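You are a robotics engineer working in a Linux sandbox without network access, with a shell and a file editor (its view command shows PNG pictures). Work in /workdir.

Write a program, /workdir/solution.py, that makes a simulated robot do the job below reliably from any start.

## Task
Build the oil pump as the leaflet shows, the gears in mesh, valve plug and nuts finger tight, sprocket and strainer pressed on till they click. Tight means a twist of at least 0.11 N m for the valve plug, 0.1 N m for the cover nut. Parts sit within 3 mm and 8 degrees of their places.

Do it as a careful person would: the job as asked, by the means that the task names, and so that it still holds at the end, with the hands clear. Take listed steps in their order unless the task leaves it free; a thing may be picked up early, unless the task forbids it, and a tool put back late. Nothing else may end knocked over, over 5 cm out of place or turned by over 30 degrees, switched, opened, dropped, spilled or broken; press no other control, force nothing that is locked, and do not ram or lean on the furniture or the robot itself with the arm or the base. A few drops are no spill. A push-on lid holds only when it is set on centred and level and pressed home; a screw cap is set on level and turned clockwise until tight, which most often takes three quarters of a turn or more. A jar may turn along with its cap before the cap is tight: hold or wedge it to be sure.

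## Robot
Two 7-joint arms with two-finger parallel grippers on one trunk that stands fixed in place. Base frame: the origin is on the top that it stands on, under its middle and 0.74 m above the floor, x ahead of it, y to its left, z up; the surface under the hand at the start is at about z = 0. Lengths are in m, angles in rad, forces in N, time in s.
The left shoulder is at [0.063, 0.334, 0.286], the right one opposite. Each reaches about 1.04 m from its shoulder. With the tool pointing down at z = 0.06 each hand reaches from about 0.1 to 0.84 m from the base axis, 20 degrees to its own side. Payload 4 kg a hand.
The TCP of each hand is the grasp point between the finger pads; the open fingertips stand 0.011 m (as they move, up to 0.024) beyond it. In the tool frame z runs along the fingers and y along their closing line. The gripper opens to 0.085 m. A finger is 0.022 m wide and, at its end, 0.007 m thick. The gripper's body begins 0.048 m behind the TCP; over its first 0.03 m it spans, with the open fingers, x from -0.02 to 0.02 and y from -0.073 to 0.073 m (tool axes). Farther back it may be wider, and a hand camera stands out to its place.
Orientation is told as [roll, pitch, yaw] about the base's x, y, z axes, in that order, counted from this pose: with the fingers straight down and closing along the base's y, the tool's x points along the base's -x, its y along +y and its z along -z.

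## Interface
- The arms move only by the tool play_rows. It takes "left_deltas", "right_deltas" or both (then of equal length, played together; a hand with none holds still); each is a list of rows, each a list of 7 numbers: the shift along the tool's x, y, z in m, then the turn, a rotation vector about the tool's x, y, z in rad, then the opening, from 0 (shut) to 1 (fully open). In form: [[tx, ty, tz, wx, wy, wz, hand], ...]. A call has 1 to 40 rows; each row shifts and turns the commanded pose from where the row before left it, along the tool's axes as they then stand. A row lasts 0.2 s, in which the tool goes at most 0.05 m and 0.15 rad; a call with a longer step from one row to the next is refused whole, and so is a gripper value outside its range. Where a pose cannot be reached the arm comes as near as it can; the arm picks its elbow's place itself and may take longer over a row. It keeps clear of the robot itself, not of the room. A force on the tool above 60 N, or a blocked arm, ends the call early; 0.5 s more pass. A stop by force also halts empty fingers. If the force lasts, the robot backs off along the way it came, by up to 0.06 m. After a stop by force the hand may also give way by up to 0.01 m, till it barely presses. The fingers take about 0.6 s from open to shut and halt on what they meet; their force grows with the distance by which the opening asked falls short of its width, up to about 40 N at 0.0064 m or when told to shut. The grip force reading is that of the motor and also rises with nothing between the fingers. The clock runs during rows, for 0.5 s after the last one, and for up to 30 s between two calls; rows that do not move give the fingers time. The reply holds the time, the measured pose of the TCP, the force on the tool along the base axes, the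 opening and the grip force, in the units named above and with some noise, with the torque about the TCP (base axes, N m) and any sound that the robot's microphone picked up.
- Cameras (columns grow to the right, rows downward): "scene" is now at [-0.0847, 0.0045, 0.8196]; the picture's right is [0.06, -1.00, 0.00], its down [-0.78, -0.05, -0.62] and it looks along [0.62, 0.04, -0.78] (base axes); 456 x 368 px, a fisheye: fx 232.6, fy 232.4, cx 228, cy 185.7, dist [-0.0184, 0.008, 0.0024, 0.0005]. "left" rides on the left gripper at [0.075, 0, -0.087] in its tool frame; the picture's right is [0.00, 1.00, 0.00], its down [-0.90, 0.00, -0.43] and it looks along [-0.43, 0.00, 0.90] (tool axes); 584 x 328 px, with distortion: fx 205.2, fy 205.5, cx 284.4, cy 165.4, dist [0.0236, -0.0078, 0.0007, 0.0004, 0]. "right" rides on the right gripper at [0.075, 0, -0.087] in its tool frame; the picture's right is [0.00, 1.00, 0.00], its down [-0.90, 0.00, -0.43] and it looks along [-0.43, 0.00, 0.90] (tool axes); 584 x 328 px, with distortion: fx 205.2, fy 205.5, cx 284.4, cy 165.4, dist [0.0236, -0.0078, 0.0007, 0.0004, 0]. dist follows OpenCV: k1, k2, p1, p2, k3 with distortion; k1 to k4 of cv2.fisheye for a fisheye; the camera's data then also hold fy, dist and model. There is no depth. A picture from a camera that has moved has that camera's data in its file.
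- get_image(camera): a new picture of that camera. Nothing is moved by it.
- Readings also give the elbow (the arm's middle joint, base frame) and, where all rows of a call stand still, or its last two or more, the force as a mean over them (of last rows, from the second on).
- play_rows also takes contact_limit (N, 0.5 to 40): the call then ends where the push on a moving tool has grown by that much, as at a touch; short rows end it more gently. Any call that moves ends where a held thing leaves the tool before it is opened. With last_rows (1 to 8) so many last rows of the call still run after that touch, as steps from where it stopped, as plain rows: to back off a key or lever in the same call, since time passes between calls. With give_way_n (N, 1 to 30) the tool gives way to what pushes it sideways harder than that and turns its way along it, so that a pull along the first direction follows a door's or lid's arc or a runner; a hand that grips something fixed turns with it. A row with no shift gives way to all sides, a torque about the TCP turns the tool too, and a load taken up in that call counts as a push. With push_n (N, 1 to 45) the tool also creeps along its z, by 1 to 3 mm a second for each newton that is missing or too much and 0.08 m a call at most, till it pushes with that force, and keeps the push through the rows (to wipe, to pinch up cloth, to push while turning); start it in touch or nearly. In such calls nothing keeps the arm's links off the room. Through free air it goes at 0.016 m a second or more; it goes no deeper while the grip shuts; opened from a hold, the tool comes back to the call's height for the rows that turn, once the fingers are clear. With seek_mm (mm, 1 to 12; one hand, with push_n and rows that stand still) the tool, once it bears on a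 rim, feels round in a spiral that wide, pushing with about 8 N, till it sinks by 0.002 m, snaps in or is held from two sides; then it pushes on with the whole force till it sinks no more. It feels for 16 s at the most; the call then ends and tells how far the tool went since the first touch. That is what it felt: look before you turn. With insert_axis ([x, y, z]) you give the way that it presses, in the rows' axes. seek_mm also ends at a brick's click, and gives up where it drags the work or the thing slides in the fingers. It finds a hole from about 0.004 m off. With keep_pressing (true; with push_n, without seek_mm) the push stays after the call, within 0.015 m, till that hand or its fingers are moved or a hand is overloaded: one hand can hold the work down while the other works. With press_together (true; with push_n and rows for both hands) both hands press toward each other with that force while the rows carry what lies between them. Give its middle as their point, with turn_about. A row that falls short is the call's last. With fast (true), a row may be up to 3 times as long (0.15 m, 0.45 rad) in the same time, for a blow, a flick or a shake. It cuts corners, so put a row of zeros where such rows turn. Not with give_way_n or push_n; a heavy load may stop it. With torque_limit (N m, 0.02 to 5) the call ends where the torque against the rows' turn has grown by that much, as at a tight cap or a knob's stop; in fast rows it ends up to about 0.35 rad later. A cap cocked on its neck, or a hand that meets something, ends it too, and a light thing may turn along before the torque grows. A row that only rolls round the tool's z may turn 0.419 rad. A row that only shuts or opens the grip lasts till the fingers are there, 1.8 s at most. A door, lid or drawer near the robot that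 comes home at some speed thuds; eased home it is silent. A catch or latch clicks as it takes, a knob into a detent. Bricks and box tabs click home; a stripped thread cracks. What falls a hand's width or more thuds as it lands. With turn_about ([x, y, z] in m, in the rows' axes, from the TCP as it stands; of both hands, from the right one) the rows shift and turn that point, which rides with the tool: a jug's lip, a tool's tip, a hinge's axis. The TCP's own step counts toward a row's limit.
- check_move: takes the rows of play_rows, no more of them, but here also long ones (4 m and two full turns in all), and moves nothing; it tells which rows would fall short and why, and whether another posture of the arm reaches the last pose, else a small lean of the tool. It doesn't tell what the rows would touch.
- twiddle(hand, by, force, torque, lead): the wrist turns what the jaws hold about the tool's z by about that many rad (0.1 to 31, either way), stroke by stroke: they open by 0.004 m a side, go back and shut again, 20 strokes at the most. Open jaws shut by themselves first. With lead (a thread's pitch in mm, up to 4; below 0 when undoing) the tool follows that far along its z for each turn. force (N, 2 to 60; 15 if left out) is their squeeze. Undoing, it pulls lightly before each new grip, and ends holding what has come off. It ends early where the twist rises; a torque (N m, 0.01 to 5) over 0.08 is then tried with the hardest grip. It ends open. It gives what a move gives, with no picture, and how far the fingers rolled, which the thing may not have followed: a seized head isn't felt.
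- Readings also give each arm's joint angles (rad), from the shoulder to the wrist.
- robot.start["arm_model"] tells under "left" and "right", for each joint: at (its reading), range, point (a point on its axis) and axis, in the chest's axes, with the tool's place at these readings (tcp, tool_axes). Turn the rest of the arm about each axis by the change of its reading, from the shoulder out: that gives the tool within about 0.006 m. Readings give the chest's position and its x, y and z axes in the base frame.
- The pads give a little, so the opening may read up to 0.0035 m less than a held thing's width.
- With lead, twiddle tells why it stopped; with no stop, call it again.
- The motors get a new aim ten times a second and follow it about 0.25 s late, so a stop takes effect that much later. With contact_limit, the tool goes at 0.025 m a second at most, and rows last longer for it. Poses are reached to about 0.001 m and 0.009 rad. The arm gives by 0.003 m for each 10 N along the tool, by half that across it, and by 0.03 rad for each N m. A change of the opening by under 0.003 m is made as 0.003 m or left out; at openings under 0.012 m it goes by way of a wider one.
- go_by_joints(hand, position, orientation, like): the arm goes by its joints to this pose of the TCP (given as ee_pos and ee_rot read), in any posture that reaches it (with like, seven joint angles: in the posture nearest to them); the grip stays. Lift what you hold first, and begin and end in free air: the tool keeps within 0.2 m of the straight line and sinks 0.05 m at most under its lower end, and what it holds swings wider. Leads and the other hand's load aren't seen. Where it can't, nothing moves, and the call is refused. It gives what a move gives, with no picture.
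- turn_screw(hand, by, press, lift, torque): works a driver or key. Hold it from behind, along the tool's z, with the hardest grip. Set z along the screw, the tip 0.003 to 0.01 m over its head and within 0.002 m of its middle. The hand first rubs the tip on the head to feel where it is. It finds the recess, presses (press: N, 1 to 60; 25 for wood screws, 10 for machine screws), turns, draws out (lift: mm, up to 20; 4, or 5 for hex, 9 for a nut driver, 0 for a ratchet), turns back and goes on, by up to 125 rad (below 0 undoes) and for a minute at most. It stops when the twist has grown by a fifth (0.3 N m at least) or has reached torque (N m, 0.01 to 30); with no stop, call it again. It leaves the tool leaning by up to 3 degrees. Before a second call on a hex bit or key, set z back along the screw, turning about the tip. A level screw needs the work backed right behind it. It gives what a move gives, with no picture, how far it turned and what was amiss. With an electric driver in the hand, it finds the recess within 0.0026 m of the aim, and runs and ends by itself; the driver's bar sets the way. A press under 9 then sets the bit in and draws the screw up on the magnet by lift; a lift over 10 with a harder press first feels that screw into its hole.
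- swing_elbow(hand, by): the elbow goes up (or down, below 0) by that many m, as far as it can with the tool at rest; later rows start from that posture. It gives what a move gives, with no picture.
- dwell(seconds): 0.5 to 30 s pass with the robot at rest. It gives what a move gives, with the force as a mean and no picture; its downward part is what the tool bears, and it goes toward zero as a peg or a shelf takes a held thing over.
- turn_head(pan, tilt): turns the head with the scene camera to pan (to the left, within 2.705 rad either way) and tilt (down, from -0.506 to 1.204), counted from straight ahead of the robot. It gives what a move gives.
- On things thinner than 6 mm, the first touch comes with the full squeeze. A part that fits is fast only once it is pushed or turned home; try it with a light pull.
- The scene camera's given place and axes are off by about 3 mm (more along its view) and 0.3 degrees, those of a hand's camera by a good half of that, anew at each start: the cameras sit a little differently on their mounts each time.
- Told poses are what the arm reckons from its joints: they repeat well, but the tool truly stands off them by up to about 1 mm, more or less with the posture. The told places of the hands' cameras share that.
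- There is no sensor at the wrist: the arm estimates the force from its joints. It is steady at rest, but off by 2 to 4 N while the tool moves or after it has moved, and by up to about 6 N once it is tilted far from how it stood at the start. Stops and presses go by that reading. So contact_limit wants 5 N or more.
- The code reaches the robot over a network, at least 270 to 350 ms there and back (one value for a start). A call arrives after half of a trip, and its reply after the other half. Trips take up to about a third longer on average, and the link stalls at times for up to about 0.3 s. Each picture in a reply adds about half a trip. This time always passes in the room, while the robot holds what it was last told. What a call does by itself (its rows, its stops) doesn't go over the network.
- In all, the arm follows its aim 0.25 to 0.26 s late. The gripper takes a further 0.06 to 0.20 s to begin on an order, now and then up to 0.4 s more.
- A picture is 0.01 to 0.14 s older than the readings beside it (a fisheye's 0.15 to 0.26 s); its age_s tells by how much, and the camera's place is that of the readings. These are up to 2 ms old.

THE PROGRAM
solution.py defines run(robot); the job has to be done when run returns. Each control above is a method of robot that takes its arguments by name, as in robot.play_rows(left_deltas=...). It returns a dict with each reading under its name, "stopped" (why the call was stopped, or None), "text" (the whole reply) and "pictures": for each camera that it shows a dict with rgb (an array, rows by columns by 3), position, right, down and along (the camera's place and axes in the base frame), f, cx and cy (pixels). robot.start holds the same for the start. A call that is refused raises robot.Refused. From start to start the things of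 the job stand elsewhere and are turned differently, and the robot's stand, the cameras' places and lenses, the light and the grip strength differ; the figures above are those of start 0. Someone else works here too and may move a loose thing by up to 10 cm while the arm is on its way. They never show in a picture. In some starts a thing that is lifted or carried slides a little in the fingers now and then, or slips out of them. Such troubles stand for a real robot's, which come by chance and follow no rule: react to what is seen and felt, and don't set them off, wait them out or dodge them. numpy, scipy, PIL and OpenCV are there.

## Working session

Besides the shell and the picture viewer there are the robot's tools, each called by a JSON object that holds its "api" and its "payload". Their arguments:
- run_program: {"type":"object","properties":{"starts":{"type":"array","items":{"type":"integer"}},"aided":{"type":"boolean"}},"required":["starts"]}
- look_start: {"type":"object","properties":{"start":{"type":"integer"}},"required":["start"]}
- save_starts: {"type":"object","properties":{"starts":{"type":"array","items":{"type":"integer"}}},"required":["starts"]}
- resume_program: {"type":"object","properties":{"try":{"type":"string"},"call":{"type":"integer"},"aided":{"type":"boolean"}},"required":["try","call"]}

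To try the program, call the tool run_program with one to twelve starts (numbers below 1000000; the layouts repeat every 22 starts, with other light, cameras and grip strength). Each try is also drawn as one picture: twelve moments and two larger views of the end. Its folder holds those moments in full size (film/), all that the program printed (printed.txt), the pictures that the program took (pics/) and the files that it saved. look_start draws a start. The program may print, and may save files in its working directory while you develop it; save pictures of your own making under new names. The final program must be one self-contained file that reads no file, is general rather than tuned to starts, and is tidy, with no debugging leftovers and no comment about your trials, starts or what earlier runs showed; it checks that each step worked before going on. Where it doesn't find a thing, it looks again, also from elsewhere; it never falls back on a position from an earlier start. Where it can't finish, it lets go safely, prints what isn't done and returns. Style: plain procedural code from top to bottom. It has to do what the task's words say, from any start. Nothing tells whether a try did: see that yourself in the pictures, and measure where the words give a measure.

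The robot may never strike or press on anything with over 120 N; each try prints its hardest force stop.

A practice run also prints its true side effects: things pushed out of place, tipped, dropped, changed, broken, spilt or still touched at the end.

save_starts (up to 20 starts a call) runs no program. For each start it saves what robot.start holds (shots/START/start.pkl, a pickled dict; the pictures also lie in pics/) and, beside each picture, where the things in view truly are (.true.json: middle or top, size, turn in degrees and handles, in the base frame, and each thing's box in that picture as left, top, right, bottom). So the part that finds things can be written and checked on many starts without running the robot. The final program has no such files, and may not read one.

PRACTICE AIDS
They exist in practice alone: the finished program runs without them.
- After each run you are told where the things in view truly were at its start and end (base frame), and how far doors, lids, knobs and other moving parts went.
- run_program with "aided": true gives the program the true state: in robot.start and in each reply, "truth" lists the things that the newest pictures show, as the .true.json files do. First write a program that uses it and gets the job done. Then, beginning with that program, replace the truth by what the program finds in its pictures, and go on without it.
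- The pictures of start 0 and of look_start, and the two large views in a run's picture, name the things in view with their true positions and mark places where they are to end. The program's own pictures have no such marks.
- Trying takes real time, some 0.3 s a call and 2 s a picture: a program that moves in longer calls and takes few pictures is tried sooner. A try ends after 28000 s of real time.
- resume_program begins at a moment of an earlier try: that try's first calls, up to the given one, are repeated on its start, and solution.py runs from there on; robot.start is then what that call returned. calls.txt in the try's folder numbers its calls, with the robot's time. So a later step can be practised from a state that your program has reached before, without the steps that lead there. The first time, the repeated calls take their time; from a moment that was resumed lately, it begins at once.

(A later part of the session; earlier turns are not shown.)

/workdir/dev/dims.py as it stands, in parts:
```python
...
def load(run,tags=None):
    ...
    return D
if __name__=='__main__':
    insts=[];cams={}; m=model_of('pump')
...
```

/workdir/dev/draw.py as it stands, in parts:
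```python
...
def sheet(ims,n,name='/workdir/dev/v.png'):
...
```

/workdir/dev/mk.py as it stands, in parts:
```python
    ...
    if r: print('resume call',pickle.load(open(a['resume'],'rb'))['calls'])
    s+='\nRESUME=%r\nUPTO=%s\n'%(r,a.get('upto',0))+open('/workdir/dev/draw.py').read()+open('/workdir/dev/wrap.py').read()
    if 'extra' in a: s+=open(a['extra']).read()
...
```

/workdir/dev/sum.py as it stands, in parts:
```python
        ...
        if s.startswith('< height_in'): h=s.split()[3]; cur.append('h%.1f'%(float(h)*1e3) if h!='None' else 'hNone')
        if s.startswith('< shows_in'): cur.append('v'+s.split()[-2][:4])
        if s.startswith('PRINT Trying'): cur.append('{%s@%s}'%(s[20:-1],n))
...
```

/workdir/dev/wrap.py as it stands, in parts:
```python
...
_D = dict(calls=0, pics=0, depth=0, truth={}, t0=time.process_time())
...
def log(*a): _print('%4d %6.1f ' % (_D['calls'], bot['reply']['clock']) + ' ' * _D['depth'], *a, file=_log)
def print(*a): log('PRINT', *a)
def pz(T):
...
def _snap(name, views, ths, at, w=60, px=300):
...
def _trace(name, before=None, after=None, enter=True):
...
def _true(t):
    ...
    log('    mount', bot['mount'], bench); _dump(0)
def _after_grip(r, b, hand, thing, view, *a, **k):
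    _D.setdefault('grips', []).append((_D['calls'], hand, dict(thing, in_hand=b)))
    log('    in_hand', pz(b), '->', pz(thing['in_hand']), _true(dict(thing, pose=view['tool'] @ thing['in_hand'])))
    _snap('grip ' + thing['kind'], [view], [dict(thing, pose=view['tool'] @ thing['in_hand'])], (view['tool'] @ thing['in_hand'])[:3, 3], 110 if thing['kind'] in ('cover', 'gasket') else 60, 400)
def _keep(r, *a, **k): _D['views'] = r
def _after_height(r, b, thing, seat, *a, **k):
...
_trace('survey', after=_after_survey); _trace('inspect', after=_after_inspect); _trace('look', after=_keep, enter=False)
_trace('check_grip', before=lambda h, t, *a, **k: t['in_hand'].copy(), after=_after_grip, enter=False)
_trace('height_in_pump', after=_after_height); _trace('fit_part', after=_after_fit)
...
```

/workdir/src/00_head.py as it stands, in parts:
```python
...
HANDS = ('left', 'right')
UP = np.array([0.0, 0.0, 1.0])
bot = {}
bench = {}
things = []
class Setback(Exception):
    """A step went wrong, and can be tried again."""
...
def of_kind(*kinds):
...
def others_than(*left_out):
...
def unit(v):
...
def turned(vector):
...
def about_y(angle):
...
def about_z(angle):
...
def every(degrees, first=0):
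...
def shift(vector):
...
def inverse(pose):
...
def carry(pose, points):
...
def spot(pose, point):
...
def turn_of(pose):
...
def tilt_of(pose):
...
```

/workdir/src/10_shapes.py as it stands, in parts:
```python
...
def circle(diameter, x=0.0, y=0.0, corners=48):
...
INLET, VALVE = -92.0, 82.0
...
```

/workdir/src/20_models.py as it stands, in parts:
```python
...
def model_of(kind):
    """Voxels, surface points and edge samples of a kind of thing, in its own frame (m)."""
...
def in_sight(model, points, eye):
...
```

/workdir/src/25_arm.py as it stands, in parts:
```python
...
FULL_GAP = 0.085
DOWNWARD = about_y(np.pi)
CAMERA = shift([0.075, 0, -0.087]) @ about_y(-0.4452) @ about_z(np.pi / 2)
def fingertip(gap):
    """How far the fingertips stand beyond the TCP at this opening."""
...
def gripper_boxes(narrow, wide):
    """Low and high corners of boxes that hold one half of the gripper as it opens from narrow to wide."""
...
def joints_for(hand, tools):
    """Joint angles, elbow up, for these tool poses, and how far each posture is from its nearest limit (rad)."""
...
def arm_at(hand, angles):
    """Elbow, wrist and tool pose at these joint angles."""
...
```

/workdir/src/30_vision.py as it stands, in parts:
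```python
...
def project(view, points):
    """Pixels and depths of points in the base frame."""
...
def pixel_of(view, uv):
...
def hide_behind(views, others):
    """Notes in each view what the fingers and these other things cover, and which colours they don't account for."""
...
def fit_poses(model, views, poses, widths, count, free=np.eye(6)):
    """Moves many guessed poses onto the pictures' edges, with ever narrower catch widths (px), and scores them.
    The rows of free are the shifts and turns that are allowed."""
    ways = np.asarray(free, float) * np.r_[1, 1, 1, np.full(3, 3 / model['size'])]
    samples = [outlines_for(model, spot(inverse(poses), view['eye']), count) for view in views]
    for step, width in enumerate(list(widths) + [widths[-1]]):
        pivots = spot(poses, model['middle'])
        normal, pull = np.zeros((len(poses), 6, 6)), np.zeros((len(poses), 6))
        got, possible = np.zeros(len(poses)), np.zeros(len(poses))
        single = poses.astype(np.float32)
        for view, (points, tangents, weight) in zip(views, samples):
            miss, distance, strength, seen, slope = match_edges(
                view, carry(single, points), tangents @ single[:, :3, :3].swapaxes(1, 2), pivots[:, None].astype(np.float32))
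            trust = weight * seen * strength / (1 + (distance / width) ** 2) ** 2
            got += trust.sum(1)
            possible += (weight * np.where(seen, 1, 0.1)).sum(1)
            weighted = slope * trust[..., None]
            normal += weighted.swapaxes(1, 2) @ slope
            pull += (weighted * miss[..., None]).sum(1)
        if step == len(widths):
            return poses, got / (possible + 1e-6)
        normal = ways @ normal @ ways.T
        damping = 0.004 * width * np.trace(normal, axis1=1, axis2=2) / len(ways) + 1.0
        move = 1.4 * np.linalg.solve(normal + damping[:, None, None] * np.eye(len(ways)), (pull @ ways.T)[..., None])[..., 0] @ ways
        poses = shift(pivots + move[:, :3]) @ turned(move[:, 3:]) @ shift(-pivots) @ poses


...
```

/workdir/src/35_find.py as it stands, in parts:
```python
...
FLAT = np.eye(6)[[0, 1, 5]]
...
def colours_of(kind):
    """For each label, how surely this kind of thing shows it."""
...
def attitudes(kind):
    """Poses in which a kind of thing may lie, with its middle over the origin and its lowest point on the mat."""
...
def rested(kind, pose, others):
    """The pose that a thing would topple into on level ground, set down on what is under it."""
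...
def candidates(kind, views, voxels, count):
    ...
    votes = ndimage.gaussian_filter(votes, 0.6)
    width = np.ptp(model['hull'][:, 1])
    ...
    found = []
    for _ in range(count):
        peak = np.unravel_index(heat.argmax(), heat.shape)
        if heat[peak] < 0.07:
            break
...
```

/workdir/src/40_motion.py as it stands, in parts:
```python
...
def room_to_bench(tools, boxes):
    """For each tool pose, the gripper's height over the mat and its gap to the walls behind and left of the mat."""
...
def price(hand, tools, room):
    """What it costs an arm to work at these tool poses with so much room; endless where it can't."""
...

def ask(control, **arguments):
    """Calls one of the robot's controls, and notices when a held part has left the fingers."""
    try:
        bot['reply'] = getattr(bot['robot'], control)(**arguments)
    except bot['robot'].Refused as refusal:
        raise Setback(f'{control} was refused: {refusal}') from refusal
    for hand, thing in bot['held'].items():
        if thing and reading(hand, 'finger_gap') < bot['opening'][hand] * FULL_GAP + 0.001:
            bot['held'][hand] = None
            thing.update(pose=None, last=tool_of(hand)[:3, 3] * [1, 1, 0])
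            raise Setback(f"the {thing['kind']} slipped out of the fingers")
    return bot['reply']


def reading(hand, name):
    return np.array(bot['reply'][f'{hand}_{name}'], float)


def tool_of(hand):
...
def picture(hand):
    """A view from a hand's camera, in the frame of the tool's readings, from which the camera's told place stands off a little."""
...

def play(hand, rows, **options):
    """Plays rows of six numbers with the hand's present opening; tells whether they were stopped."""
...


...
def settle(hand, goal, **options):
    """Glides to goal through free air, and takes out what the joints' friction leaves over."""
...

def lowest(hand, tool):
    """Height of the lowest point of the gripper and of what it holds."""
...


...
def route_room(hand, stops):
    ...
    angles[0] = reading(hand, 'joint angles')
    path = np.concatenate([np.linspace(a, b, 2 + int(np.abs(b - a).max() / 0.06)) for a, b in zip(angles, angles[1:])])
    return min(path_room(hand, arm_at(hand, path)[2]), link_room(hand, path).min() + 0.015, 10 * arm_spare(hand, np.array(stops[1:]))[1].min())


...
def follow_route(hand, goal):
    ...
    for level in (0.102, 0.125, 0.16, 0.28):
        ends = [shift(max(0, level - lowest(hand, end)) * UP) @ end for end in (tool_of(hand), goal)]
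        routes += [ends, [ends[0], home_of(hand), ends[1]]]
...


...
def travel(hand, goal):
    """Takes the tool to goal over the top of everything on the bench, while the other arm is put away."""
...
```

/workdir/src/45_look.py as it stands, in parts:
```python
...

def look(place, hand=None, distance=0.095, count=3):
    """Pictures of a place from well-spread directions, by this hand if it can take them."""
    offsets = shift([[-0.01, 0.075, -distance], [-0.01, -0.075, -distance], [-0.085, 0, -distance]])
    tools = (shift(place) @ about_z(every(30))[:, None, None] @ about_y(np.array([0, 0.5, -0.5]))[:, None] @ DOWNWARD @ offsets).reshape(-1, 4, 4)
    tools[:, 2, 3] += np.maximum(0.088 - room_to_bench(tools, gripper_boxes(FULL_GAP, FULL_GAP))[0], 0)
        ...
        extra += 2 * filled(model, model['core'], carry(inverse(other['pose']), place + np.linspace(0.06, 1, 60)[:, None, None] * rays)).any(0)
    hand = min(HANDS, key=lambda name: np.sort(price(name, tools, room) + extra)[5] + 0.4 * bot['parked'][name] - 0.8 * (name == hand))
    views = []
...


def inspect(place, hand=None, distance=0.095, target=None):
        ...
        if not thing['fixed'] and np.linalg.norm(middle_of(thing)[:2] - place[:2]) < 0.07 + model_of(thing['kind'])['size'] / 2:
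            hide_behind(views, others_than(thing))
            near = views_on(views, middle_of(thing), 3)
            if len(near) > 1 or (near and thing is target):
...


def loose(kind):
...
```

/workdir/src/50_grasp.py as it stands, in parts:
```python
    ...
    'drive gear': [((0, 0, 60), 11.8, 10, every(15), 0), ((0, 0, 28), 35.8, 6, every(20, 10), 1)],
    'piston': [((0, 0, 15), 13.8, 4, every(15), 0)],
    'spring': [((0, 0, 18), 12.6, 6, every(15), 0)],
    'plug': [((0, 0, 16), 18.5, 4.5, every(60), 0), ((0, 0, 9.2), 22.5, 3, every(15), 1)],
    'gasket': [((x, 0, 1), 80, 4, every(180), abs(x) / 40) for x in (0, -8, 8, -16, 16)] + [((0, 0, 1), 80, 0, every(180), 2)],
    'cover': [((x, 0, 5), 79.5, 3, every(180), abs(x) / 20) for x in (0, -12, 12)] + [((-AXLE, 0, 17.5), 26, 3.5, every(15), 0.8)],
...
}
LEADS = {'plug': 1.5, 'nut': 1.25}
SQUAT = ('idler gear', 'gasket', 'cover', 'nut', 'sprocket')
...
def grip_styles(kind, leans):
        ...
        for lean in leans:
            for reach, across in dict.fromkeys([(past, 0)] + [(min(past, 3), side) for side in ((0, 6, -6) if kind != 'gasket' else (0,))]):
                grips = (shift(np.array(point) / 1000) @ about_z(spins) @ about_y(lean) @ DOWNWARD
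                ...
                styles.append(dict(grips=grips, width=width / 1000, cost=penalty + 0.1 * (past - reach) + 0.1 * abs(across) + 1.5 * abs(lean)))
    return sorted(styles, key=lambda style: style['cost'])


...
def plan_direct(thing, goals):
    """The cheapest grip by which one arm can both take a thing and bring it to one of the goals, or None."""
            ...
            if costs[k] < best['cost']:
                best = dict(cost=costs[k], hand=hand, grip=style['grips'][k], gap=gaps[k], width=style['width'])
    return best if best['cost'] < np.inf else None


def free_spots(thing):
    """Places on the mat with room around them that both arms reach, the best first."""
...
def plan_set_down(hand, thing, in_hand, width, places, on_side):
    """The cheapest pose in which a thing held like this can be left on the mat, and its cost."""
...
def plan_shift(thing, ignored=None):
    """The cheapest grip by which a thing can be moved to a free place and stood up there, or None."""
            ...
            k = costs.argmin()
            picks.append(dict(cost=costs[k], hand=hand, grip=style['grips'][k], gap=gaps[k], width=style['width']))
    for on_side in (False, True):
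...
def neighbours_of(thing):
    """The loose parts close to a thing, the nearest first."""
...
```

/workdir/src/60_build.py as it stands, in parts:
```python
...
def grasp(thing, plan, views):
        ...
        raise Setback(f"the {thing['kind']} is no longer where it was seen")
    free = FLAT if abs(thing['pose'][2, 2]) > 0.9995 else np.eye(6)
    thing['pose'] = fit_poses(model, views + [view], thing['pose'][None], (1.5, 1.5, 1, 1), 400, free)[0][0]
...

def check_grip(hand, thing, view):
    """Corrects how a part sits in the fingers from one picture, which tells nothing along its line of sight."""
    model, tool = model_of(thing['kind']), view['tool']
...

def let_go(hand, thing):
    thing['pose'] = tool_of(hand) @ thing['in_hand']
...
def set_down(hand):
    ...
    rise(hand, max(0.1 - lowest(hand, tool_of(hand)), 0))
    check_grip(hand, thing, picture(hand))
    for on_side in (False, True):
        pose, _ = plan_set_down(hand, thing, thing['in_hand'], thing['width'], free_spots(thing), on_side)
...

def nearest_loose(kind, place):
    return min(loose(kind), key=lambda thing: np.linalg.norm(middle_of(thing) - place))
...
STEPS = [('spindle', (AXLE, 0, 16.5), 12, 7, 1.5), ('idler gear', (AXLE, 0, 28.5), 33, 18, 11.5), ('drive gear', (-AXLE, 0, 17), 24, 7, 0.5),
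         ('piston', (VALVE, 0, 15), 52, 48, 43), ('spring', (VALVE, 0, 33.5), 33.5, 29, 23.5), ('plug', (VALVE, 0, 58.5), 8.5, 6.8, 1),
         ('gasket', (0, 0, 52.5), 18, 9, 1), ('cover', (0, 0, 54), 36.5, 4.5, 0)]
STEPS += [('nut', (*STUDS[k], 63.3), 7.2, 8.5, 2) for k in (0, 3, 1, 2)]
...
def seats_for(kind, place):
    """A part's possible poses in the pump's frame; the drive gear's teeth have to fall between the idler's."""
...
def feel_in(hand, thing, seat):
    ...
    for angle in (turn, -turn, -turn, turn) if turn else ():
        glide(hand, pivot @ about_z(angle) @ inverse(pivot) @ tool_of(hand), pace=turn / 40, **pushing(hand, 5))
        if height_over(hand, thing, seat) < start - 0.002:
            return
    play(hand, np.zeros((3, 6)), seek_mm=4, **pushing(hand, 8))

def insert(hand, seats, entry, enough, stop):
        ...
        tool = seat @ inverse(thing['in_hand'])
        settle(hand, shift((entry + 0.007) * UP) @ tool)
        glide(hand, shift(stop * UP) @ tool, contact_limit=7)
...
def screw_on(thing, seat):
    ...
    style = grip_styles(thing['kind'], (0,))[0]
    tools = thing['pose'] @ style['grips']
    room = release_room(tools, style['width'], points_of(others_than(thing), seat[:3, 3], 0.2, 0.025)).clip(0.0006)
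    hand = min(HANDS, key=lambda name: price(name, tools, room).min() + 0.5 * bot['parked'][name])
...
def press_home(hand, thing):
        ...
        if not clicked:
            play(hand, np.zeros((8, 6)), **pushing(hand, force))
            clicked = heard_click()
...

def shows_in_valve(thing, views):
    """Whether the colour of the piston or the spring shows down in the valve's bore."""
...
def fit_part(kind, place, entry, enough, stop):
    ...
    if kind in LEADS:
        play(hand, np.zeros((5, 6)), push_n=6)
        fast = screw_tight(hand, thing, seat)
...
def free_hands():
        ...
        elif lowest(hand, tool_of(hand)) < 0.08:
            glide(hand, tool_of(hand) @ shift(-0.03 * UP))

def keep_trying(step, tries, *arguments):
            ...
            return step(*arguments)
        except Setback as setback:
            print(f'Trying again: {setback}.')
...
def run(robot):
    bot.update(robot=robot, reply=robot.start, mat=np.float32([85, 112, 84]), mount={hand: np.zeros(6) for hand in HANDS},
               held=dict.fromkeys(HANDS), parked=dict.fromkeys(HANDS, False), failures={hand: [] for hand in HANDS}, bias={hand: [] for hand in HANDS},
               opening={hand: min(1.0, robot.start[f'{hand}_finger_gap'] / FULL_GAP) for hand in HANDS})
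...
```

```bash
cd /workdir && cat > dev/t8.py <<'E'
exec(open('/workdir/dev/lib.py').read())
R={};ex=set()
for run in sorted(glob.glob('runs/019_*')):
    track,_=pickle.load(open(run+'/track.pkl','rb')); cmd={}; cm2={}; prev={}
    for name,h,k,tool,stop in track:
        if stop: ex.add(stop[:230])
        if name=='go_by_joints':
            cmd[h]=shift(k['position'])@turned(Rotation.from_euler('xyz',k['orientation']).as_rotvec())@DOWNWARD; cm2[h]=tool
            R.setdefault('joints',[]).append(np.r_[(tool-cmd[h])[:3,3],turn_of(tool@inverse(cmd[h]))]*1e3)
        elif name=='play_rows' and not stop and 'push_n' not in k and cmd.get(h) is not None:
            rows=np.array(k[h+'_deltas']); D=np.eye(4)
            for r in rows: D=D@shift(r[:3])@turned(r[3:6])
            cmd[h]=cmd[h]@D; cm2[h]=cm2[h]@D; L=np.linalg.norm(D[:3,3])
            if L>1e-6 and tool[2,3]<0.25:
                tag=('tiny' if L<0.003 else 'long')+('_lim' if 'contact_limit' in k else '')
                for nm,c in (('A goal',cmd[h]),('B meas',cm2[h]),('C prev',prev[h]@D)):
                    R.setdefault(tag+' '+nm,[]).append(np.r_[(tool-c)[:3,3],turn_of(tool@inverse(c))]*1e3)
        elif name in('play_rows','twiddle'): cmd[h]=None
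        prev[h]=tool
for k,v in sorted(R.items()):
    v=np.array(v); print('%-18s'%k,len(v),'mean',np.round(np.median(v,0),2),'p68',np.round(np.percentile(abs(v),68,0),2),'p95',np.round(np.percentile(abs(v),95,0),2))
for e in list(ex)[:8]: print(e)
E
python3 dev/t8.py
```

```text
joints             341 mean [ 0.03  0.01 -0.04  0.   -0.01  0.2 ] p68 [0.34 0.31 0.39 2.73 2.51 2.58] p95 [0.7  0.61 0.76 4.75 4.41 4.86]
long A goal        657 mean [-0.07  0.04  0.03 -0.    0.01  0.32] p68 [0.4  0.38 0.41 2.46 2.69 2.83] p95 [0.82 0.71 0.81 5.02 4.59 4.94]
long B meas        657 mean [-0.08  0.02  0.06  0.    0.06  0.19] p68 [0.52 0.5  0.61 3.54 3.1  3.59] p95 [1.1  1.02 1.42 7.01 6.76 6.92]
long C prev        657 mean [-0.    0.    0.05 -0.   -0.    0.  ] p68 [0.5  0.42 0.5  2.   2.12 2.  ] p95 [1.   0.96 1.03 6.14 5.84 5.88]
long_lim A goal    192 mean [-0.06  0.03 -0.12  0.26 -0.02  0.48] p68 [0.41 0.34 0.4  2.57 2.99 2.9 ] p95 [0.61 0.75 0.94 5.24 4.53 5.17]
long_lim B meas    192 mean [-0.03  0.07 -0.1   0.23 -0.    0.56] p68 [0.44 0.46 0.55 2.85 3.03 3.73] p95 [0.9  1.14 1.29 5.95 6.21 6.62]
long_lim C prev    192 mean [-0.03  0.05 -0.05  0.   -0.23  0.5 ] p68 [0.39 0.41 0.47 2.64 2.57 3.22] p95 [0.83 0.86 1.1  6.03 5.63 5.81]
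tiny A goal        185 mean [ 0.05  0.03 -0.03  0.   -0.16 -0.01] p68 [0.4  0.38 0.36 2.81 2.54 2.88] p95 [0.79 0.67 0.64 4.88 5.35 4.41]
tiny B meas        185 mean [ 0.06  0.04 -0.06  0.   -0.36 -0.82] p68 [0.51 0.5  0.46 3.53 3.01 3.64] p95 [0.95 1.08 1.12 7.53 6.59 6.34]
tiny C prev        185 mean [ 0.02 -0.02  0.01  0.   -0.    0.22] p68 [0.51 0.51 0.4  2.83 3.   3.16] p95 [0.82 0.96 0.94 6.85 5.91 6.94]
the twist at the wrist rose to the torque asked for
stopped in row 3 (left hand): it sank and bears again, or is held from two sides; the commanded pose is now the measured one
stopped in row 3 (right hand): it sank and bears again, or is held from two sides; the commanded pose is now the measured one
stopped in row 7 (left hand): the held thing left the tool; the commanded pose is now the measured one
stopped in row 1 (left hand): the force on the tool changed by as much as was asked; the commanded pose now lies on the row's line, as far along as the tool got
stopped (right hand): the held thing left the tool; the commanded pose is now the measured one
stopped in row 1 (right hand): the force on the tool changed by as much as was asked; the commanded pose now lies on the row's line, as far along as the tool got
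stopped in row 4 (right hand): the held thing left the tool; the commanded pose is now the measured one
```

```bash
cd /workdir && cat > dev/ed.py <<'E'
def sub(f,a,b,n=1):
    import glob
    f=glob.glob('/workdir/src/%s*'%f)[0] if f[0].isdigit() else f; s=open(f).read()
    assert s.count(a)>=1 and (n==0 or s.count(a)==n),(f,a,s.count(a)); open(f,'w').write(s.replace(a,b))
def cut(f,a,b,new):
    import glob
    f=glob.glob('/workdir/src/%s*'%f)[0] if f[0].isdigit() else f; s=open(f).read()
    i=s.index(a); j=s.index(b,i+1) if b else len(s); open(f,'w').write(s[:i]+new+s[j:])
E
cp -r src old/src_019; python3 - <<'E'
exec(open('/workdir/dev/ed.py').read())
# moves
cut('40','def ask(','def reading(','''def ask(control, **arguments):
    """Calls one of the robot's controls, and notices when a held part has left the fingers."""
    bot['reply'] = getattr(bot['robot'], control)(**arguments)
    for hand, thing in bot['held'].items():
        if thing and reading(hand, 'finger_gap') < bot['opening'][hand] * FULL_GAP + 0.001:
            bot['held'][hand] = None
            thing.update(pose=None, last=tool_of(hand)[:3, 3] * [1, 1, 0])
            raise Setback(f"the {thing['kind']} slipped out of the fingers")
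    return bot['reply']


''')
cut('40','def play(','def lowest(','''def commanded(hand):
    """The pose from which the next rows will count: the last one asked for, if the tool got there."""
    asked, tool = bot['asked'][hand], tool_of(hand)
    return tool if asked is None or np.abs(asked - tool)[:3, 3].max() > 0.005 or np.abs(asked - tool).max() > 0.04 else asked


def follow(hand, path, **options):
    """Takes the tool from its commanded pose through a path of poses; tells whether it was stopped."""
    steps = inverse(np.r_[commanded(hand)[None], path[:-1]]) @ path
    rows = np.c_[steps[:, :3, 3], turn_of(steps), np.full(len(steps), bot['opening'][hand])].tolist()
    bot['asked'][hand] = None
    stopped = any(ask('play_rows', **{hand + '_deltas': rows[k:k + 40]}, **options)['stopped'] for k in range(0, len(rows), 40))
    if not stopped and 'push_n' not in options:
        bot['asked'][hand] = path[-1]
    return stopped


def stay(hand, rows, **options):
    return follow(hand, np.tile(commanded(hand), (rows, 1, 1)), **options)


def straight_path(start, goal, pace):
    step = inverse(start) @ goal
    share = np.linspace(0, 1, 2 + int(max(np.linalg.norm(step[:3, 3]), np.linalg.norm(turn_of(step)) / 4) / pace))[1:, None]
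    return start @ shift(share * step[:3, 3]) @ turned(share * turn_of(step))


def glide(hand, goal, pace=0.025, **options):
    return follow(hand, straight_path(commanded(hand), goal, pace), **options)


def rise(hand, height, **options):
    return glide(hand, shift(height * UP) @ commanded(hand), **options)


def set_gap(hand, gap):
    opening = float(np.clip(gap / FULL_GAP, 0, 1))
    if opening != bot['opening'][hand]:
        bot['opening'][hand] = opening
        stay(hand, 2)
    return float(reading(hand, 'finger_gap'))


def joint_path(start, goal):
    return np.linspace(start, goal, 2 + int(np.abs(goal - start).sum() / 0.1))


def by_joints(hand, goal):
    """Takes an arm to goal with its elbow up. Where the robot knows no way, rows lead the tool along the joints' straight one."""
    angles, asked = joints_for(hand, goal)[0], bot['asked'][hand]
    try:
        bot['asked'][hand] = None
        ask('go_by_joints', hand=hand, position=goal[:3, 3].tolist(), like=angles.tolist(),
            orientation=Rotation.from_matrix((goal @ DOWNWARD)[:3, :3]).as_euler('xyz').tolist())
        bot['asked'][hand] = goal
    except bot['robot'].Refused:
        bot['asked'][hand] = asked
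        path = np.r_[commanded(hand)[None], arm_at(hand, joint_path(reading(hand, 'joint angles'), angles))[2][1:-1], goal[None]]
        follow(hand, np.concatenate([straight_path(a, b, 0.035) for a, b in zip(path, path[1:])]))
    if np.linalg.norm(tool_of(hand)[:3, 3] - goal[:3, 3]) > 0.015 or np.abs(tool_of(hand) - goal).max() > 0.1:
        bot['failures'][hand].append(goal)
        raise Setback(f'the {hand} arm was stopped on its way')


''')
sub('40',"path = np.concatenate([np.linspace(a, b, 2 + int(np.abs(b - a).max() / 0.06)) for a, b in zip(angles, angles[1:])])","path = np.concatenate([joint_path(a, b) for a, b in zip(angles, angles[1:])])")
sub('40',"for end in (tool_of(hand), goal)]","for end in (commanded(hand), goal)]")
sub('30',"ways = np.asarray(free, float) * np.r_[1, 1, 1, np.full(3, 3 / model['size'])]","ways = np.array([way * (3 / model['size'] if np.any(way[3:]) else 1) for way in free])")
# grips
sub('50',"""'gasket': [((x, 0, 1), 80, 4, every(180), abs(x) / 40) for x in (0, -8, 8, -16, 16)] + [((0, 0, 1), 80, 0, every(180), 2)],""",
"""'gasket': [((x, 0, 1), 80, past, every(180), abs(x) / 40 + 0.4 * (6 - past)) for x in (0, -8, 8, -16, 16) for past in (6, 4, 0)],""")
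cut('50',"            for reach, across in","    return sorted(styles","""            for reach, across in dict.fromkeys([(past, 0)] + [(min(past, 3), side) for side in (0, 6, -6) if kind != 'gasket']):
                grips = (shift(np.array(point) / 1000) @ about_z(spins) @ about_y(lean) @ DOWNWARD
                         @ shift([across / 1000, 0, reach / 1000 - fingertip(width / 1000)]))
                styles.append(dict(grips=grips, width=width / 1000, round=len(spins) >= 24 and not any(point[:2]),
                                   cost=penalty + 0.1 * (past - reach) + 0.1 * abs(across) + 1.5 * abs(lean)))
""")
sub('50','''    tools = thing['pose'] @ style['grips']
    gaps =''','''    level = np.arctan2(thing['pose'][2, 1], thing['pose'][2, 0]) if style['round'] else 0
    tools = thing['pose'] @ about_z(level) @ style['grips']
    gaps =''')
sub('50',"best = dict(cost=costs[k], hand=hand, grip=style['grips'][k], gap=gaps[k], width=style['width'])","best = dict(style, cost=costs[k], hand=hand, grip=inverse(thing['pose']) @ tools[k], gap=gaps[k])")
sub('50',"picks.append(dict(cost=costs[k], hand=hand, grip=style['grips'][k], gap=gaps[k], width=style['width']))","picks.append(dict(style, cost=costs[k], hand=hand, grip=inverse(thing['pose']) @ tools[k], gap=gaps[k]))")
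cut('60',"    free = FLAT if abs(thing['pose'][2, 2]) > 0.9995","def let_go(",'''    axes = np.c_[np.zeros((3, 3)), thing['pose'][:3, :3].T]
    free = [*np.eye(6)[:2]] + [np.eye(6)[2], *axes[:2]] * (abs(thing['pose'][2, 2]) < 0.9995).item() + [axes[2]] * (not plan['round'])
    thing['pose'] = fit_poses(model, views + [view], thing['pose'][None], (1.5, 1.5, 1, 1), 400, free)[0][0]
    tool = thing['pose'] @ plan['grip']
    tool[2, 3] += max(0.001 - room_to_bench(tool, gripper_boxes(plan['width'], plan['gap']))[0], 0)
    glide(hand, tool @ shift(-0.03 * UP))
    glide(hand, tool, contact_limit=7)
    if np.linalg.norm((tool - tool_of(hand))[:3, 3]) > 0.0025:
        bot['failures'][hand].append(tool)
        raise Setback(f"the fingers met something beside the {thing['kind']}")
    if thing['kind'] == 'gasket' and lowest(hand, tool) < 0.005:
        rise(hand, -0.0005 - lowest(hand, tool), pace=0.001, contact_limit=5)
    width = set_gap(hand, plan['width'] - 0.002 if thing['kind'] == 'gasket' else 0)
    if abs(width - plan['width']) > 0.0015 + 0.02 * plan['width'] or width < bot['opening'][hand] * FULL_GAP + 0.001:
        set_gap(hand, plan['gap'])
        bot['failures'][hand].append(tool)
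        raise Setback(f"the fingers didn't close on the {thing['kind']} as planned")
    miss = inverse(tool_of(hand)) @ thing['pose'] @ plan['grip']
    thing.update(in_hand=shift(miss[:3, 3] * [1, 0, 1]) @ about_y(turn_of(miss)[1]) @ inverse(plan['grip']), width=width, doubts=0)
    note_grip(thing, picture(hand))
    bot['held'][hand] = thing
    rise(hand, 0.04, pace=0.012)


def note_grip(thing, view):
    """Notes how a part shows in the fingers before it is lifted. One picture tells nothing along its line of sight."""
    model, tool = model_of(thing['kind']), view['tool']
    pose = tool @ thing['in_hand']
    across, still = tool[:3, 1], np.zeros(3)
    athwart = unit(np.cross(across, spot(pose, model['middle']) - view['eye']))
    free = [np.r_[across, still], np.r_[athwart, still]] + [np.r_[still, pose[:3, 2]]] * (model['fold'] in (1, 2, 9))
    hide_behind([view], others_than(thing))
    poses, scores = fit_poses(model, [view], pose[None], (2, 1.5, 1, 1, 0.7), 300, free)
    change, share = inverse(pose) @ poses[0], np.interp(scores[0], (0.2, 0.5), (0, 0.6))
    thing.update(shown=inverse(tool) @ poses[0], in_hand=thing['in_hand'] @ shift(share * change[:3, 3]) @ turned(share * turn_of(change)))
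    return scores[0]


def has_slid(thing, view):
    """Whether a held part has sunk or swung between the pads; brings its place in the hand up to date."""
    model, tool = model_of(thing['kind']), view['tool']
    pose = tool @ thing['shown']
    across, pads = tool[:3, 1], spot(tool, (fingertip(thing['width']) - 0.005) * UP)
    fall = unit(across * across[2] - UP)
    sinks, swings = (grid.reshape(-1, 1) for grid in np.meshgrid([0, 0.002, 0.004, 0.007, 0.01], [0, 0.1, -0.1, 0.2, -0.2, 0.35, -0.35]))
    guesses = shift(pads + sinks * fall) @ turned(swings * across) @ shift(-pads) @ pose
    free = [np.r_[fall, 0, 0, 0], np.r_[np.cross(across, spot(pose, model['middle']) - pads), across]]
    hide_behind([view], [])
    poses, scores = fit_poses(model, [view], guesses, (2, 1.5, 1, 1, 0.7), 300, free)
    unmoved = fit_poses(model, [view], pose[None], (0.7,), 300, [np.r_[across, 0, 0, 0]])[1][0]
    moves = inverse(tool) @ poses @ inverse(thing['shown'])
    sunk, swung = np.linalg.norm(spot(poses @ inverse(pose), pads) - pads, axis=1), np.linalg.norm(turn_of(moves), axis=1)
    k = (scores * (1 - 20 * sunk - 0.5 * swung)).argmax()
    slid = scores[k] > max(1.3 * unmoved, unmoved + 0.1) and (sunk[k] > 0.0012 or swung[k] > 0.05)
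    bot['slide'] = (unmoved, scores[k], sunk[k], swung[k])
    if slid:
        thing.update(in_hand=moves[k] @ thing['in_hand'], shown=moves[k] @ thing['shown'])
    return slid


''')
cut('60',"    check_grip(hand, thing, picture(hand))\n    for on_side","def nearest_loose(",'''    has_slid(thing, picture(hand))
    places = free_spots(thing)
    poses = (plan_set_down(hand, thing, thing['in_hand'], thing['width'], places, on_side)[0] for on_side in (False, True))
    tool = next((pose @ inverse(thing['in_hand']) for pose in poses if pose is not None), None)
    if tool is None:
        tools = shift(places + (tool_of(hand)[2, 3] - lowest(hand, tool_of(hand)) + 0.002) * UP)[:, None] @ about_z(every(20)) @ turned(turn_of(tool_of(hand)))
        tool = tools.reshape(-1, 4, 4)[price(hand, tools.reshape(-1, 4, 4), 0.01).argmin()]
    travel(hand, shift(0.012 * UP) @ tool)
    glide(hand, shift(-0.0005 * UP) @ tool, contact_limit=5)
    let_go(hand, thing)
    thing['pose'] = rested(thing['kind'], thing['pose'], others_than(thing))


''')
sub('60',"    check_grip(hand, thing, view)\n","""    if has_slid(thing, view) and thing['kind'] in LEADS:
        raise Setback(f"the {thing['kind']} has slid in the fingers")
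""")
sub('60',"('gasket', (0, 0, 52.5), 18, 9, 1)","('gasket', (0, 0, 52.5), 18, 10, 4)")
sub('60',"        settle(hand, shift((entry + 0.007) * UP) @ tool)","        glide(hand, shift((entry + 0.007) * UP) @ tool)")
sub('60',"play(hand, np.zeros((3, 6)), ","stay(hand, 3, ")
sub('60',"play(hand, np.zeros((8, 6)), ","stay(hand, 8, ",2)
sub('60',"play(hand, np.zeros((5, 6)), ","stay(hand, 5, ")
sub('60',"@ inverse(pivot) @ tool_of(hand), pace","@ inverse(pivot) @ commanded(hand), pace")
sub('60',"    bot['held'][hand] = None\n    for _ in range(7):\n","    bot['held'][hand] = None\n    for _ in range(7):\n        bot['asked'][hand] = None\n")
sub('60',"glide(hand, tool_of(hand) @ shift(-0.03 * UP))","glide(hand, commanded(hand) @ shift(-0.03 * UP))")
sub('60',"except Setback as setback:","except (Setback, bot['robot'].Refused) as setback:")
sub('60',"held=dict.fromkeys(HANDS), parked","held=dict.fromkeys(HANDS), asked=dict.fromkeys(HANDS), parked")
# valve check
sub('45',"def look(place, hand=None, distance=0.095, count=3):\n    \"\"\"Pictures of a place from well-spread directions, by this hand if it can take them.\"\"\"\n    offsets = shift([[-0.01, 0.075, -distance], [-0.01, -0.075, -distance], [-0.085, 0, -distance]])",
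"def look(place, hand=None, distance=0.095, stands=((-0.01, 0.075), (-0.01, -0.075), (-0.085, 0)), leans=(0, 0.5, -0.5)):\n    \"\"\"Pictures of a place from well-spread directions, by this hand if it can take them.\"\"\"\n    offsets = shift([[x, y, -distance] for x, y in stands])")
sub('45',"about_y(np.array([0, 0.5, -0.5]))[:, None]","about_y(np.array(leans))[:, None]")
sub('45',"np.sort(price(name, tools, room) + extra)[5]","np.sort(price(name, tools, room) + extra)[len(tools) // 40]")
sub('45',"    for _ in range(count):\n        costs","    for _ in stands:\n        costs")
cut('60',"def shows_in_valve(","    hide_behind(views, others_than(thing))\n    spins",'''def shows_in_valve(thing, hand):
    """How much of the top of the piston or the spring shows in its own colour, looking straight down the valve's bore."""
    model, pump = model_of(thing['kind']), of_kind('pump')[0]
    points = carry(thing['pose'], model['skin'][model['skin'][:, 2] > model['height'] - 0.006])
    for view in look(spot(pump['pose'], [VALVE / 1000, 0, 0.067]), hand, 0.055, [CAMERA[:2, 3] * -1], [0]):
        clear = in_sight(model_of('pump'), carry(inverse(pump['pose']), points), spot(inverse(pump['pose']), view['eye']))
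        row, column, _ = pixel_of(view, project(view, points[clear])[0])
        return (colours_of(thing['kind'])[view['labels'][row, column]] > 0).sum() / (clear.sum() + 20)
    return 0


def height_in_pump(thing, seat, hand):
    """Looks at a part that has been let go and tells how far over its seat it stands; None if it isn't seen there."""
    model = model_of(thing['kind'])
    thing['pose'] = seat
    if thing['kind'] in ('piston', 'spring'):
        return 0 if shows_in_valve(thing, hand) > 0.1 else None
    views = look(spot(seat, model['height'] * UP), hand, distance=0.075)
''')
f='/workdir/dev/wrap.py'
cut(f,"def _after_grip(","def _keep(",'''def _after_grip(r, b, thing, view, *a, **k):
    _D.setdefault('grips', []).append((_D['calls'], view['hand'], b, dict(thing)))
    log('    in_hand', pz(b['in_hand']), '->', pz(thing['in_hand']), 'shown', pz(thing['shown']), np.round(bot.pop('slide', ()), 4), _true(dict(thing, pose=view['tool'] @ thing['in_hand'])))
    _snap('grip ' + thing['kind'], [view], [dict(thing, pose=view['tool'] @ thing['shown'])], (view['tool'] @ thing['in_hand'])[:3, 3], 110 if thing['kind'] in ('cover', 'gasket') else 60, 400)
''')
sub(f,"_trace('check_grip', before=lambda h, t, *a, **k: t['in_hand'].copy(), after=_after_grip, enter=False)","for _n in ('note_grip', 'has_slid'): _trace(_n, before=lambda t, *a, **k: dict(t), after=_after_grip, enter=False)")
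sub('/workdir/dev/sum.py',"        if s.startswith('< shows_in')","        if s.startswith('< has_slid') and '= True' in s: cur.append('slid@'+n)\n        if s.startswith('< shows_in')")
E
grep -n "play(\|settle\|check_grip" src/*; cat dev/t5.py
```

```text
exec(open('/workdir/dev/lib.py').read())
bot.update(parked={h:True for h in HANDS},held={h:None for h in HANDS},failures={h:[] for h in HANDS})
for n in sys.argv[1:]:
    things[:]=[dict(t,fixed=t['kind'] in('pump','leaflet','column')) for t in pickle.load(open('/workdir/dev/found_%s.pkl'%n,'rb'))]; p=of_kind('pump')[0]['pose']
    bench.update(high=np.array([p[0,3]+0.46,p[1,3]+0.6]),low=np.array([p[0,3]-0.34,p[1,3]-0.6])); out=[]; t0=time.time()
    for kind,place,e,en,stop in STEPS:
        seats=p@seats_for(kind,place); goals=shift(stop/1e3*UP)@seats
        th,pl=min([(t,plan_direct(t,goals)) for t in loose(kind)],key=lambda o:o[1]['cost'] if o[1] else 99); ld=load_on(th)
        if pl is None or pl['cost']>2.5 or ld:
            sh=plan_shift(th)
            out.append('%s(T%d) %s %s->%s'%(kind[:6],np.degrees(tilt_of(th['pose'])),ld['kind'] if ld else '',pl and '%.1f w%d l%d'%(pl['cost'],pl['width']*1e3,180-np.degrees(tilt_of(pl['grip']))),sh and '%s%.1f w%d t%d'%(sh['hand'][0],sh['cost'],sh['width']*1e3,180-np.degrees(tilt_of(th['pose']@sh['grip'])))))
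        th.update(pose=seats[0],fixed=True)
    print(n,'%.0fs'%(time.time()-t0),'; '.join(out),flush=True)
```

```bash
cd /workdir && ls dev/found_*.pkl | tr '\n' ' '; python3 dev/t5.py $(ls dev/found_*.pkl | sed 's/.*found_//;s/.pkl//' | sort -n) | cut -c1-400
```

```text
dev/found_0.pkl dev/found_1.pkl dev/found_14.pkl dev/found_15.pkl dev/found_2.pkl dev/found_20.pkl dev/found_5.pkl dev/found_6.pkl dev/found_7.pkl dev/found_8.pkl dev/found_9.pkl 0 5s spring(T0)  None->r3.9 w12 t42; nut(T0)  None->l2.1 w13 t14; nut(T0)  None->l2.2 w13 t14
1 5s idler (T0)  2.9 w35 l34->r2.1 w35 t28; piston(T90)  None->l3.9 w13 t10; gasket(T0)  3.0 w80 l11->l2.1 w80 t0; nut(T0)  None->r2.3 w13 t14; nut(T0)  None->r3.5 w13 t28
2 5s plug(T0)  None->l4.8 w18 t42; nut(T0)  None->None; nut(T0)  None->r3.2 w13 t28; nut(T0)  None->None
5 4s plug(T0)  None->r2.2 w18 t28; nut(T0)  None->l1.6 w13 t0; nut(T0)  None->r2.6 w13 t14
6 3s nut(T0)  None->r2.7 w13 t0; nut(T0)  None->r2.0 w13 t14; nut(T80)  None->r8.8 w17 t5; strain(T71)  None->r2.9 w47 t13
7 4s plug(T0)  None->r0.6 w18 t0
8 3s nut(T0)  None->l2.1 w13 t14; nut(T0)  None->l3.1 w13 t28; nut(T0)  None->l1.8 w13 t0; strain(T71)  3.5 w47 l22->r2.9 w47 t18
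9 2s strain(T71)  None->l2.2 w47 t16
14 2s nut(T103)  None->l8.3 w17 t2
15 5s plug(T0)  None->r2.5 w18 t42; nut(T0)  None->r1.9 w13 t14; nut(T0)  None->r3.2 w13 t14; nut(T0)  None->None; nut(T45)  None->None; strain(T71)  4.3 w47 l45->r3.3 w47 t30
20 3s nut(T0)  3.2 w13 l0->l2.1 w13 t14; nut(T0)  None->r4.0 w13 t28
```

```bash
cd /workdir && cat > dev/t9.py <<'E'
exec(open('/workdir/dev/lib.py').read())
bot.update(parked={h:True for h in HANDS},held={h:None for h in HANDS},failures={h:[] for h in HANDS})
def load(n):
    things[:]=[dict(t,fixed=t['kind'] in('pump','leaflet','column')) for t in pickle.load(open('/workdir/dev/found_%s.pkl'%n,'rb'))]; p=of_kind('pump')[0]['pose']
    bench.update(high=np.array([p[0,3]+0.46,p[1,3]+0.6]),low=np.array([p[0,3]-0.34,p[1,3]-0.6])); return p
def show(pl,th): return pl and '%s c%.1f w%d lean%d tool%d'%(pl['hand'][0],pl['cost'],pl['width']*1e3,180-np.degrees(tilt_of(pl['grip'])),180-np.degrees(tilt_of(th['pose']@pl['grip'])))
def topview(name):
    im=np.full((800,1200,3),255,np.uint8)
    for k,t in enumerate(others_than()):
        P=carry(t['pose'],model_of(t['kind'])['hull']); P=P[P[:,2]<0.1]; c=tuple(int(x) for x in np.random.default_rng(k).integers(0,200,3))
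        uv=np.c_[bench['high'][1]-P[:,1],bench['high'][0]-P[:,0]]*1e3
        for u,v in uv: cv2.circle(im,(int(u),int(v)),1,c,-1)
        if t['kind'] not in ('pump','leaflet'): cv2.putText(im,t['kind'][:6],tuple(int(x) for x in uv.mean(0)+[8,-12]),0,0.45,(0,0,255),1,cv2.LINE_AA)
    return im[200:]
if __name__=='__main__':
    p=load(1)
    for kind,place,e,en,stop in STEPS:
        if kind in ('nut',) and place[0]>0 or kind=='nut' and place[1]>0: continue
        th=loose(kind)[0]; keep=th['pose']; A=attitudes(kind); out=[]
        goals=shift(stop/1e3*UP)@p@seats_for(kind,place); spots=free_spots(th); seen=[]
        for a in A[::max(1,len(A)//150)]:
            q=rested(kind,shift(spots[0])@a,[]); t=round(np.degrees(tilt_of(q))/4)*4
            if seen.count(t)>=(1 if t in (0,180) else 3): continue
            seen.append(t); th['pose']=q
            out.append('T%d: %s / %s'%(t,show(plan_direct(th,goals),th),show(plan_shift(th),th)))
        print(kind,'\n   '.join(out)); th.update(pose=goals[0],fixed=True)
E
python3 dev/t9.py
```

```text
spindle T0: r c1.1 w11 lean0 tool0 / l c0.5 w11 lean0 tool0
   T88: None / r c3.2 w11 lean85 tool3
   T88: None / l c3.3 w11 lean85 tool3
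   T88: None / l c3.3 w11 lean85 tool3
idler gear T0: r c0.9 w35 lean0 tool0 / l c0.5 w35 lean0 tool0
   T88: None / r c3.5 w35 lean57 tool33
   T88: None / r c3.5 w35 lean57 tool33
   T88: None / r c4.4 w35 lean71 tool24
drive gear T0: r c0.8 w11 lean0 tool0 / l c0.5 w11 lean0 tool0
   T44: r c0.8 w11 lean0 tool42 / r c0.8 w11 lean0 tool42
   T88: None / l c4.3 w35 lean57 tool33
   T88: None / l c4.3 w35 lean57 tool33
   T92: None / l c2.8 w11 lean71 tool19
   T92: None / l c2.8 w11 lean71 tool19
   T92: l c3.5 w11 lean45 tool52 / l c4.1 w11 lean57 tool36
   T88: l c3.4 w11 lean45 tool51 / l c4.0 w11 lean57 tool35
   T40: l c1.4 w11 lean11 tool40 / l c0.9 w11 lean0 tool41
   T40: r c1.1 w11 lean11 tool32 / r c1.2 w11 lean14 tool28
   T96: l c3.0 w11 lean45 tool49 / l c3.5 w11 lean42 tool52
   T96: r c2.9 w11 lean45 tool48 / r c3.3 w11 lean42 tool51
   T108: None / l c4.1 w35 lean57 tool49
   T108: None / r c4.4 w35 lean57 tool49
   T180: None / l c5.4 w11 lean128 tool51
piston T0: r c0.8 w13 lean0 tool0 / l c0.5 w13 lean0 tool0
   T88: None / r c3.0 w13 lean85 tool3
   T88: None / l c3.1 w13 lean85 tool3
   T88: None / r c3.0 w13 lean85 tool3
spring T0: None / l c0.5 w12 lean0 tool0
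   T88: None / r c4.4 w12 lean85 tool3
   T88: None / l c3.4 w12 lean85 tool3
   T88: None / r c3.3 w12 lean85 tool3
plug T0: r c1.2 w18 lean0 tool0 / l c0.5 w18 lean0 tool0
   T64: None / l c2.1 w18 lean42 tool19
   T60: None / r c2.8 w18 lean42 tool24
   T60: None / l c2.7 w18 lean42 tool24
   T60: None / r c3.4 w18 lean57 tool23
   T64: None / l c2.0 w18 lean28 tool34
   T64: None / l c3.0 w22 lean14 tool48
   T92: None / r c2.7 w18 lean71 tool20
   T96: None / r c3.7 w22 lean71 tool24
   T96: None / r c3.7 w22 lean71 tool24
   T96: None / l c3.9 w22 lean71 tool24
   T92: None / l c3.0 w18 lean71 tool21
   T92: None / l c3.1 w18 lean71 tool21
   T100: None / l c3.9 w22 lean71 tool27
   T100: None / r c3.7 w22 lean71 tool27
   T100: None / r c3.7 w22 lean71 tool26
   T180: None / l c6.0 w22 lean128 tool51
gasket T0: None / None
cover T0: r c1.7 w26 lean0 tool0 / r c0.9 w79 lean0 tool0
   T180: None / l c4.7 w79 lean128 tool51
nut T0: r c1.2 w13 lean0 tool0 / r c0.6 w13 lean0 tool0
   T96: None / r c5.6 w13 lean85 tool10
   T100: None / r c7.6 w17 lean85 tool15
   T100: None / r c7.6 w17 lean85 tool15
   T100: None / r c7.5 w17 lean85 tool14
   T96: None / r c5.9 w13 lean85 tool12
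   T96: None / l c7.2 w17 lean57 tool40
   T104: None / r c7.5 w17 lean85 tool16
   T104: None / l c7.0 w17 lean57 tool45
   T104: None / r c7.1 w17 lean57 tool45
   T180: None / r c7.3 w17 lean128 tool51
sprocket T0: r c0.8 w23 lean0 tool0 / l c0.5 w23 lean0 tool0
   T180: None / r c6.2 w49 lean128 tool51
strainer T0: r c0.7 w47 lean0 tool0 / l c1.6 w47 lean14 tool14
   T72: r c2.0 w47 lean45 tool25 / r c2.1 w47 lean57 tool14
   T72: r c2.5 w47 lean45 tool27 / l c2.3 w47 lean57 tool14
   T72: l c2.1 w47 lean45 tool27 / l c2.2 w47 lean57 tool14
   T180: None / r c6.5 w17 lean128 tool51
```

```bash
cd /workdir && python3 - <<'E'
exec(open('/workdir/dev/ed.py').read())
sub('50',"""dict.fromkeys([(past, 0)] + [(min(past, 3), side) for side in (0, 6, -6) if kind != 'gasket']):""","""[(past, 0)] + [corner for corner in PAD_SPOTS if corner[0] <= past and corner != (past, 0) and kind != 'gasket']:""")
sub('50',"LEADS = {","PAD_SPOTS = ((3, 0), (3, 6), (3, -6), (2.5, 7.5), (2.5, -7.5))\nLEADS = {")
sub('50',"for past in (6, 4, 0)]","for past in (6, 4, -0.5)]")
sub('50',"'piston': [((0, 0, 15), 13.8, 4, every(15), 0)],","'piston': [((0, 0, 15), 13.8, 4, every(15), 0), ((0, 0, 17.5), 13.8, 3, every(15), 0.5)],")
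E
python3 dev/t9.py | grep -A9 -E "^(spindle|piston|spring|gasket|nut)" | grep -vE "^--" | head -60
cat > dev/t10.py <<'E'
__name__='x'; exec(open('/workdir/dev/t9.py').read())
ims=[]
for n in (2,15):
    load(n); ims.append(topview(n))
    for t in loose('nut'): print(n,pz(t['pose']),round(t['score'],2),show(plan_shift(t),t),[o['kind'] for o in neighbours_of(t)])
sheet(ims,1)
E
python3 dev/t10.py
```

```text
spindle T0: r c1.1 w11 lean0 tool0 / l c0.5 w11 lean0 tool0
   T88: None / r c3.2 w11 lean85 tool3
   T88: None / l c3.3 w11 lean85 tool3
   T88: None / l c3.3 w11 lean85 tool3
idler gear T0: r c0.9 w35 lean0 tool0 / l c0.5 w35 lean0 tool0
   T88: None / r c3.5 w35 lean57 tool33
   T88: None / r c3.5 w35 lean57 tool33
   T88: None / r c4.4 w35 lean71 tool24
drive gear T0: r c0.8 w11 lean0 tool0 / l c0.5 w11 lean0 tool0
   T44: r c0.8 w11 lean0 tool42 / r c0.8 w11 lean0 tool42
piston T0: r c0.8 w13 lean0 tool0 / l c0.5 w13 lean0 tool0
   T88: None / r c3.0 w13 lean85 tool3
   T88: None / l c3.1 w13 lean85 tool3
   T88: None / r c3.0 w13 lean85 tool3
spring T0: None / l c0.5 w12 lean0 tool0
   T88: None / r c4.2 w12 lean85 tool3
   T88: None / l c3.4 w12 lean85 tool3
   T88: None / r c3.3 w12 lean85 tool3
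plug T0: r c1.2 w18 lean0 tool0 / l c0.5 w18 lean0 tool0
   T64: None / l c2.1 w18 lean42 tool19
   T60: None / r c2.8 w18 lean42 tool24
   T60: None / l c2.7 w18 lean42 tool24
   T60: None / r c3.4 w18 lean57 tool23
   T64: None / l c2.0 w18 lean28 tool34
gasket T0: r c4.0 w80 lean0 tool0 / r c3.9 w80 lean0 tool0
cover T0: r c1.7 w26 lean0 tool0 / r c0.9 w79 lean0 tool0
   T180: None / l c4.7 w79 lean128 tool51
nut T0: r c1.2 w13 lean0 tool0 / r c0.6 w13 lean0 tool0
   T96: None / r c5.6 w13 lean85 tool10
   T100: None / r c7.6 w17 lean85 tool15
   T100: None / r c7.6 w17 lean85 tool15
   T100: None / r c7.5 w17 lean85 tool14
   T96: None / r c5.9 w13 lean85 tool12
   T96: None / l c7.2 w17 lean57 tool40
   T104: None / r c7.5 w17 lean85 tool16
   T104: None / l c7.0 w17 lean57 tool45
   T104: None / r c7.1 w17 lean57 tool45
2 (155.7 211.0 9.2 t0.0 y11.5) 0.49 None []
2 (22.3 -149.4 -0.2 t0.0 y41.0) 0.48 r c2.8 w13 lean28 tool28 []
2 (-1.3 -80.5 -0.2 t0.0 y40.5) 0.46 l c5.4 w13 lean57 tool57 []
2 (161.4 -123.8 11.2 t0.0 y25.7) 0.36 l c1.3 w13 lean0 tool0 []
15 (255.4 -467.5 -0.2 t0.0 y-40.8) 0.62 r c2.0 w13 lean14 tool14 []
15 (245.5 -153.9 9.2 t0.0 y16.1) 0.59 r c3.1 w13 lean14 tool14 ['piston']
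15 (163.2 -119.5 8.9 t0.0 y-4.2) 0.5 None ['spring', 'nut']
15 (121.0 -69.2 3.1 t45.6 y28.2) 0.39 None ['nut']
```

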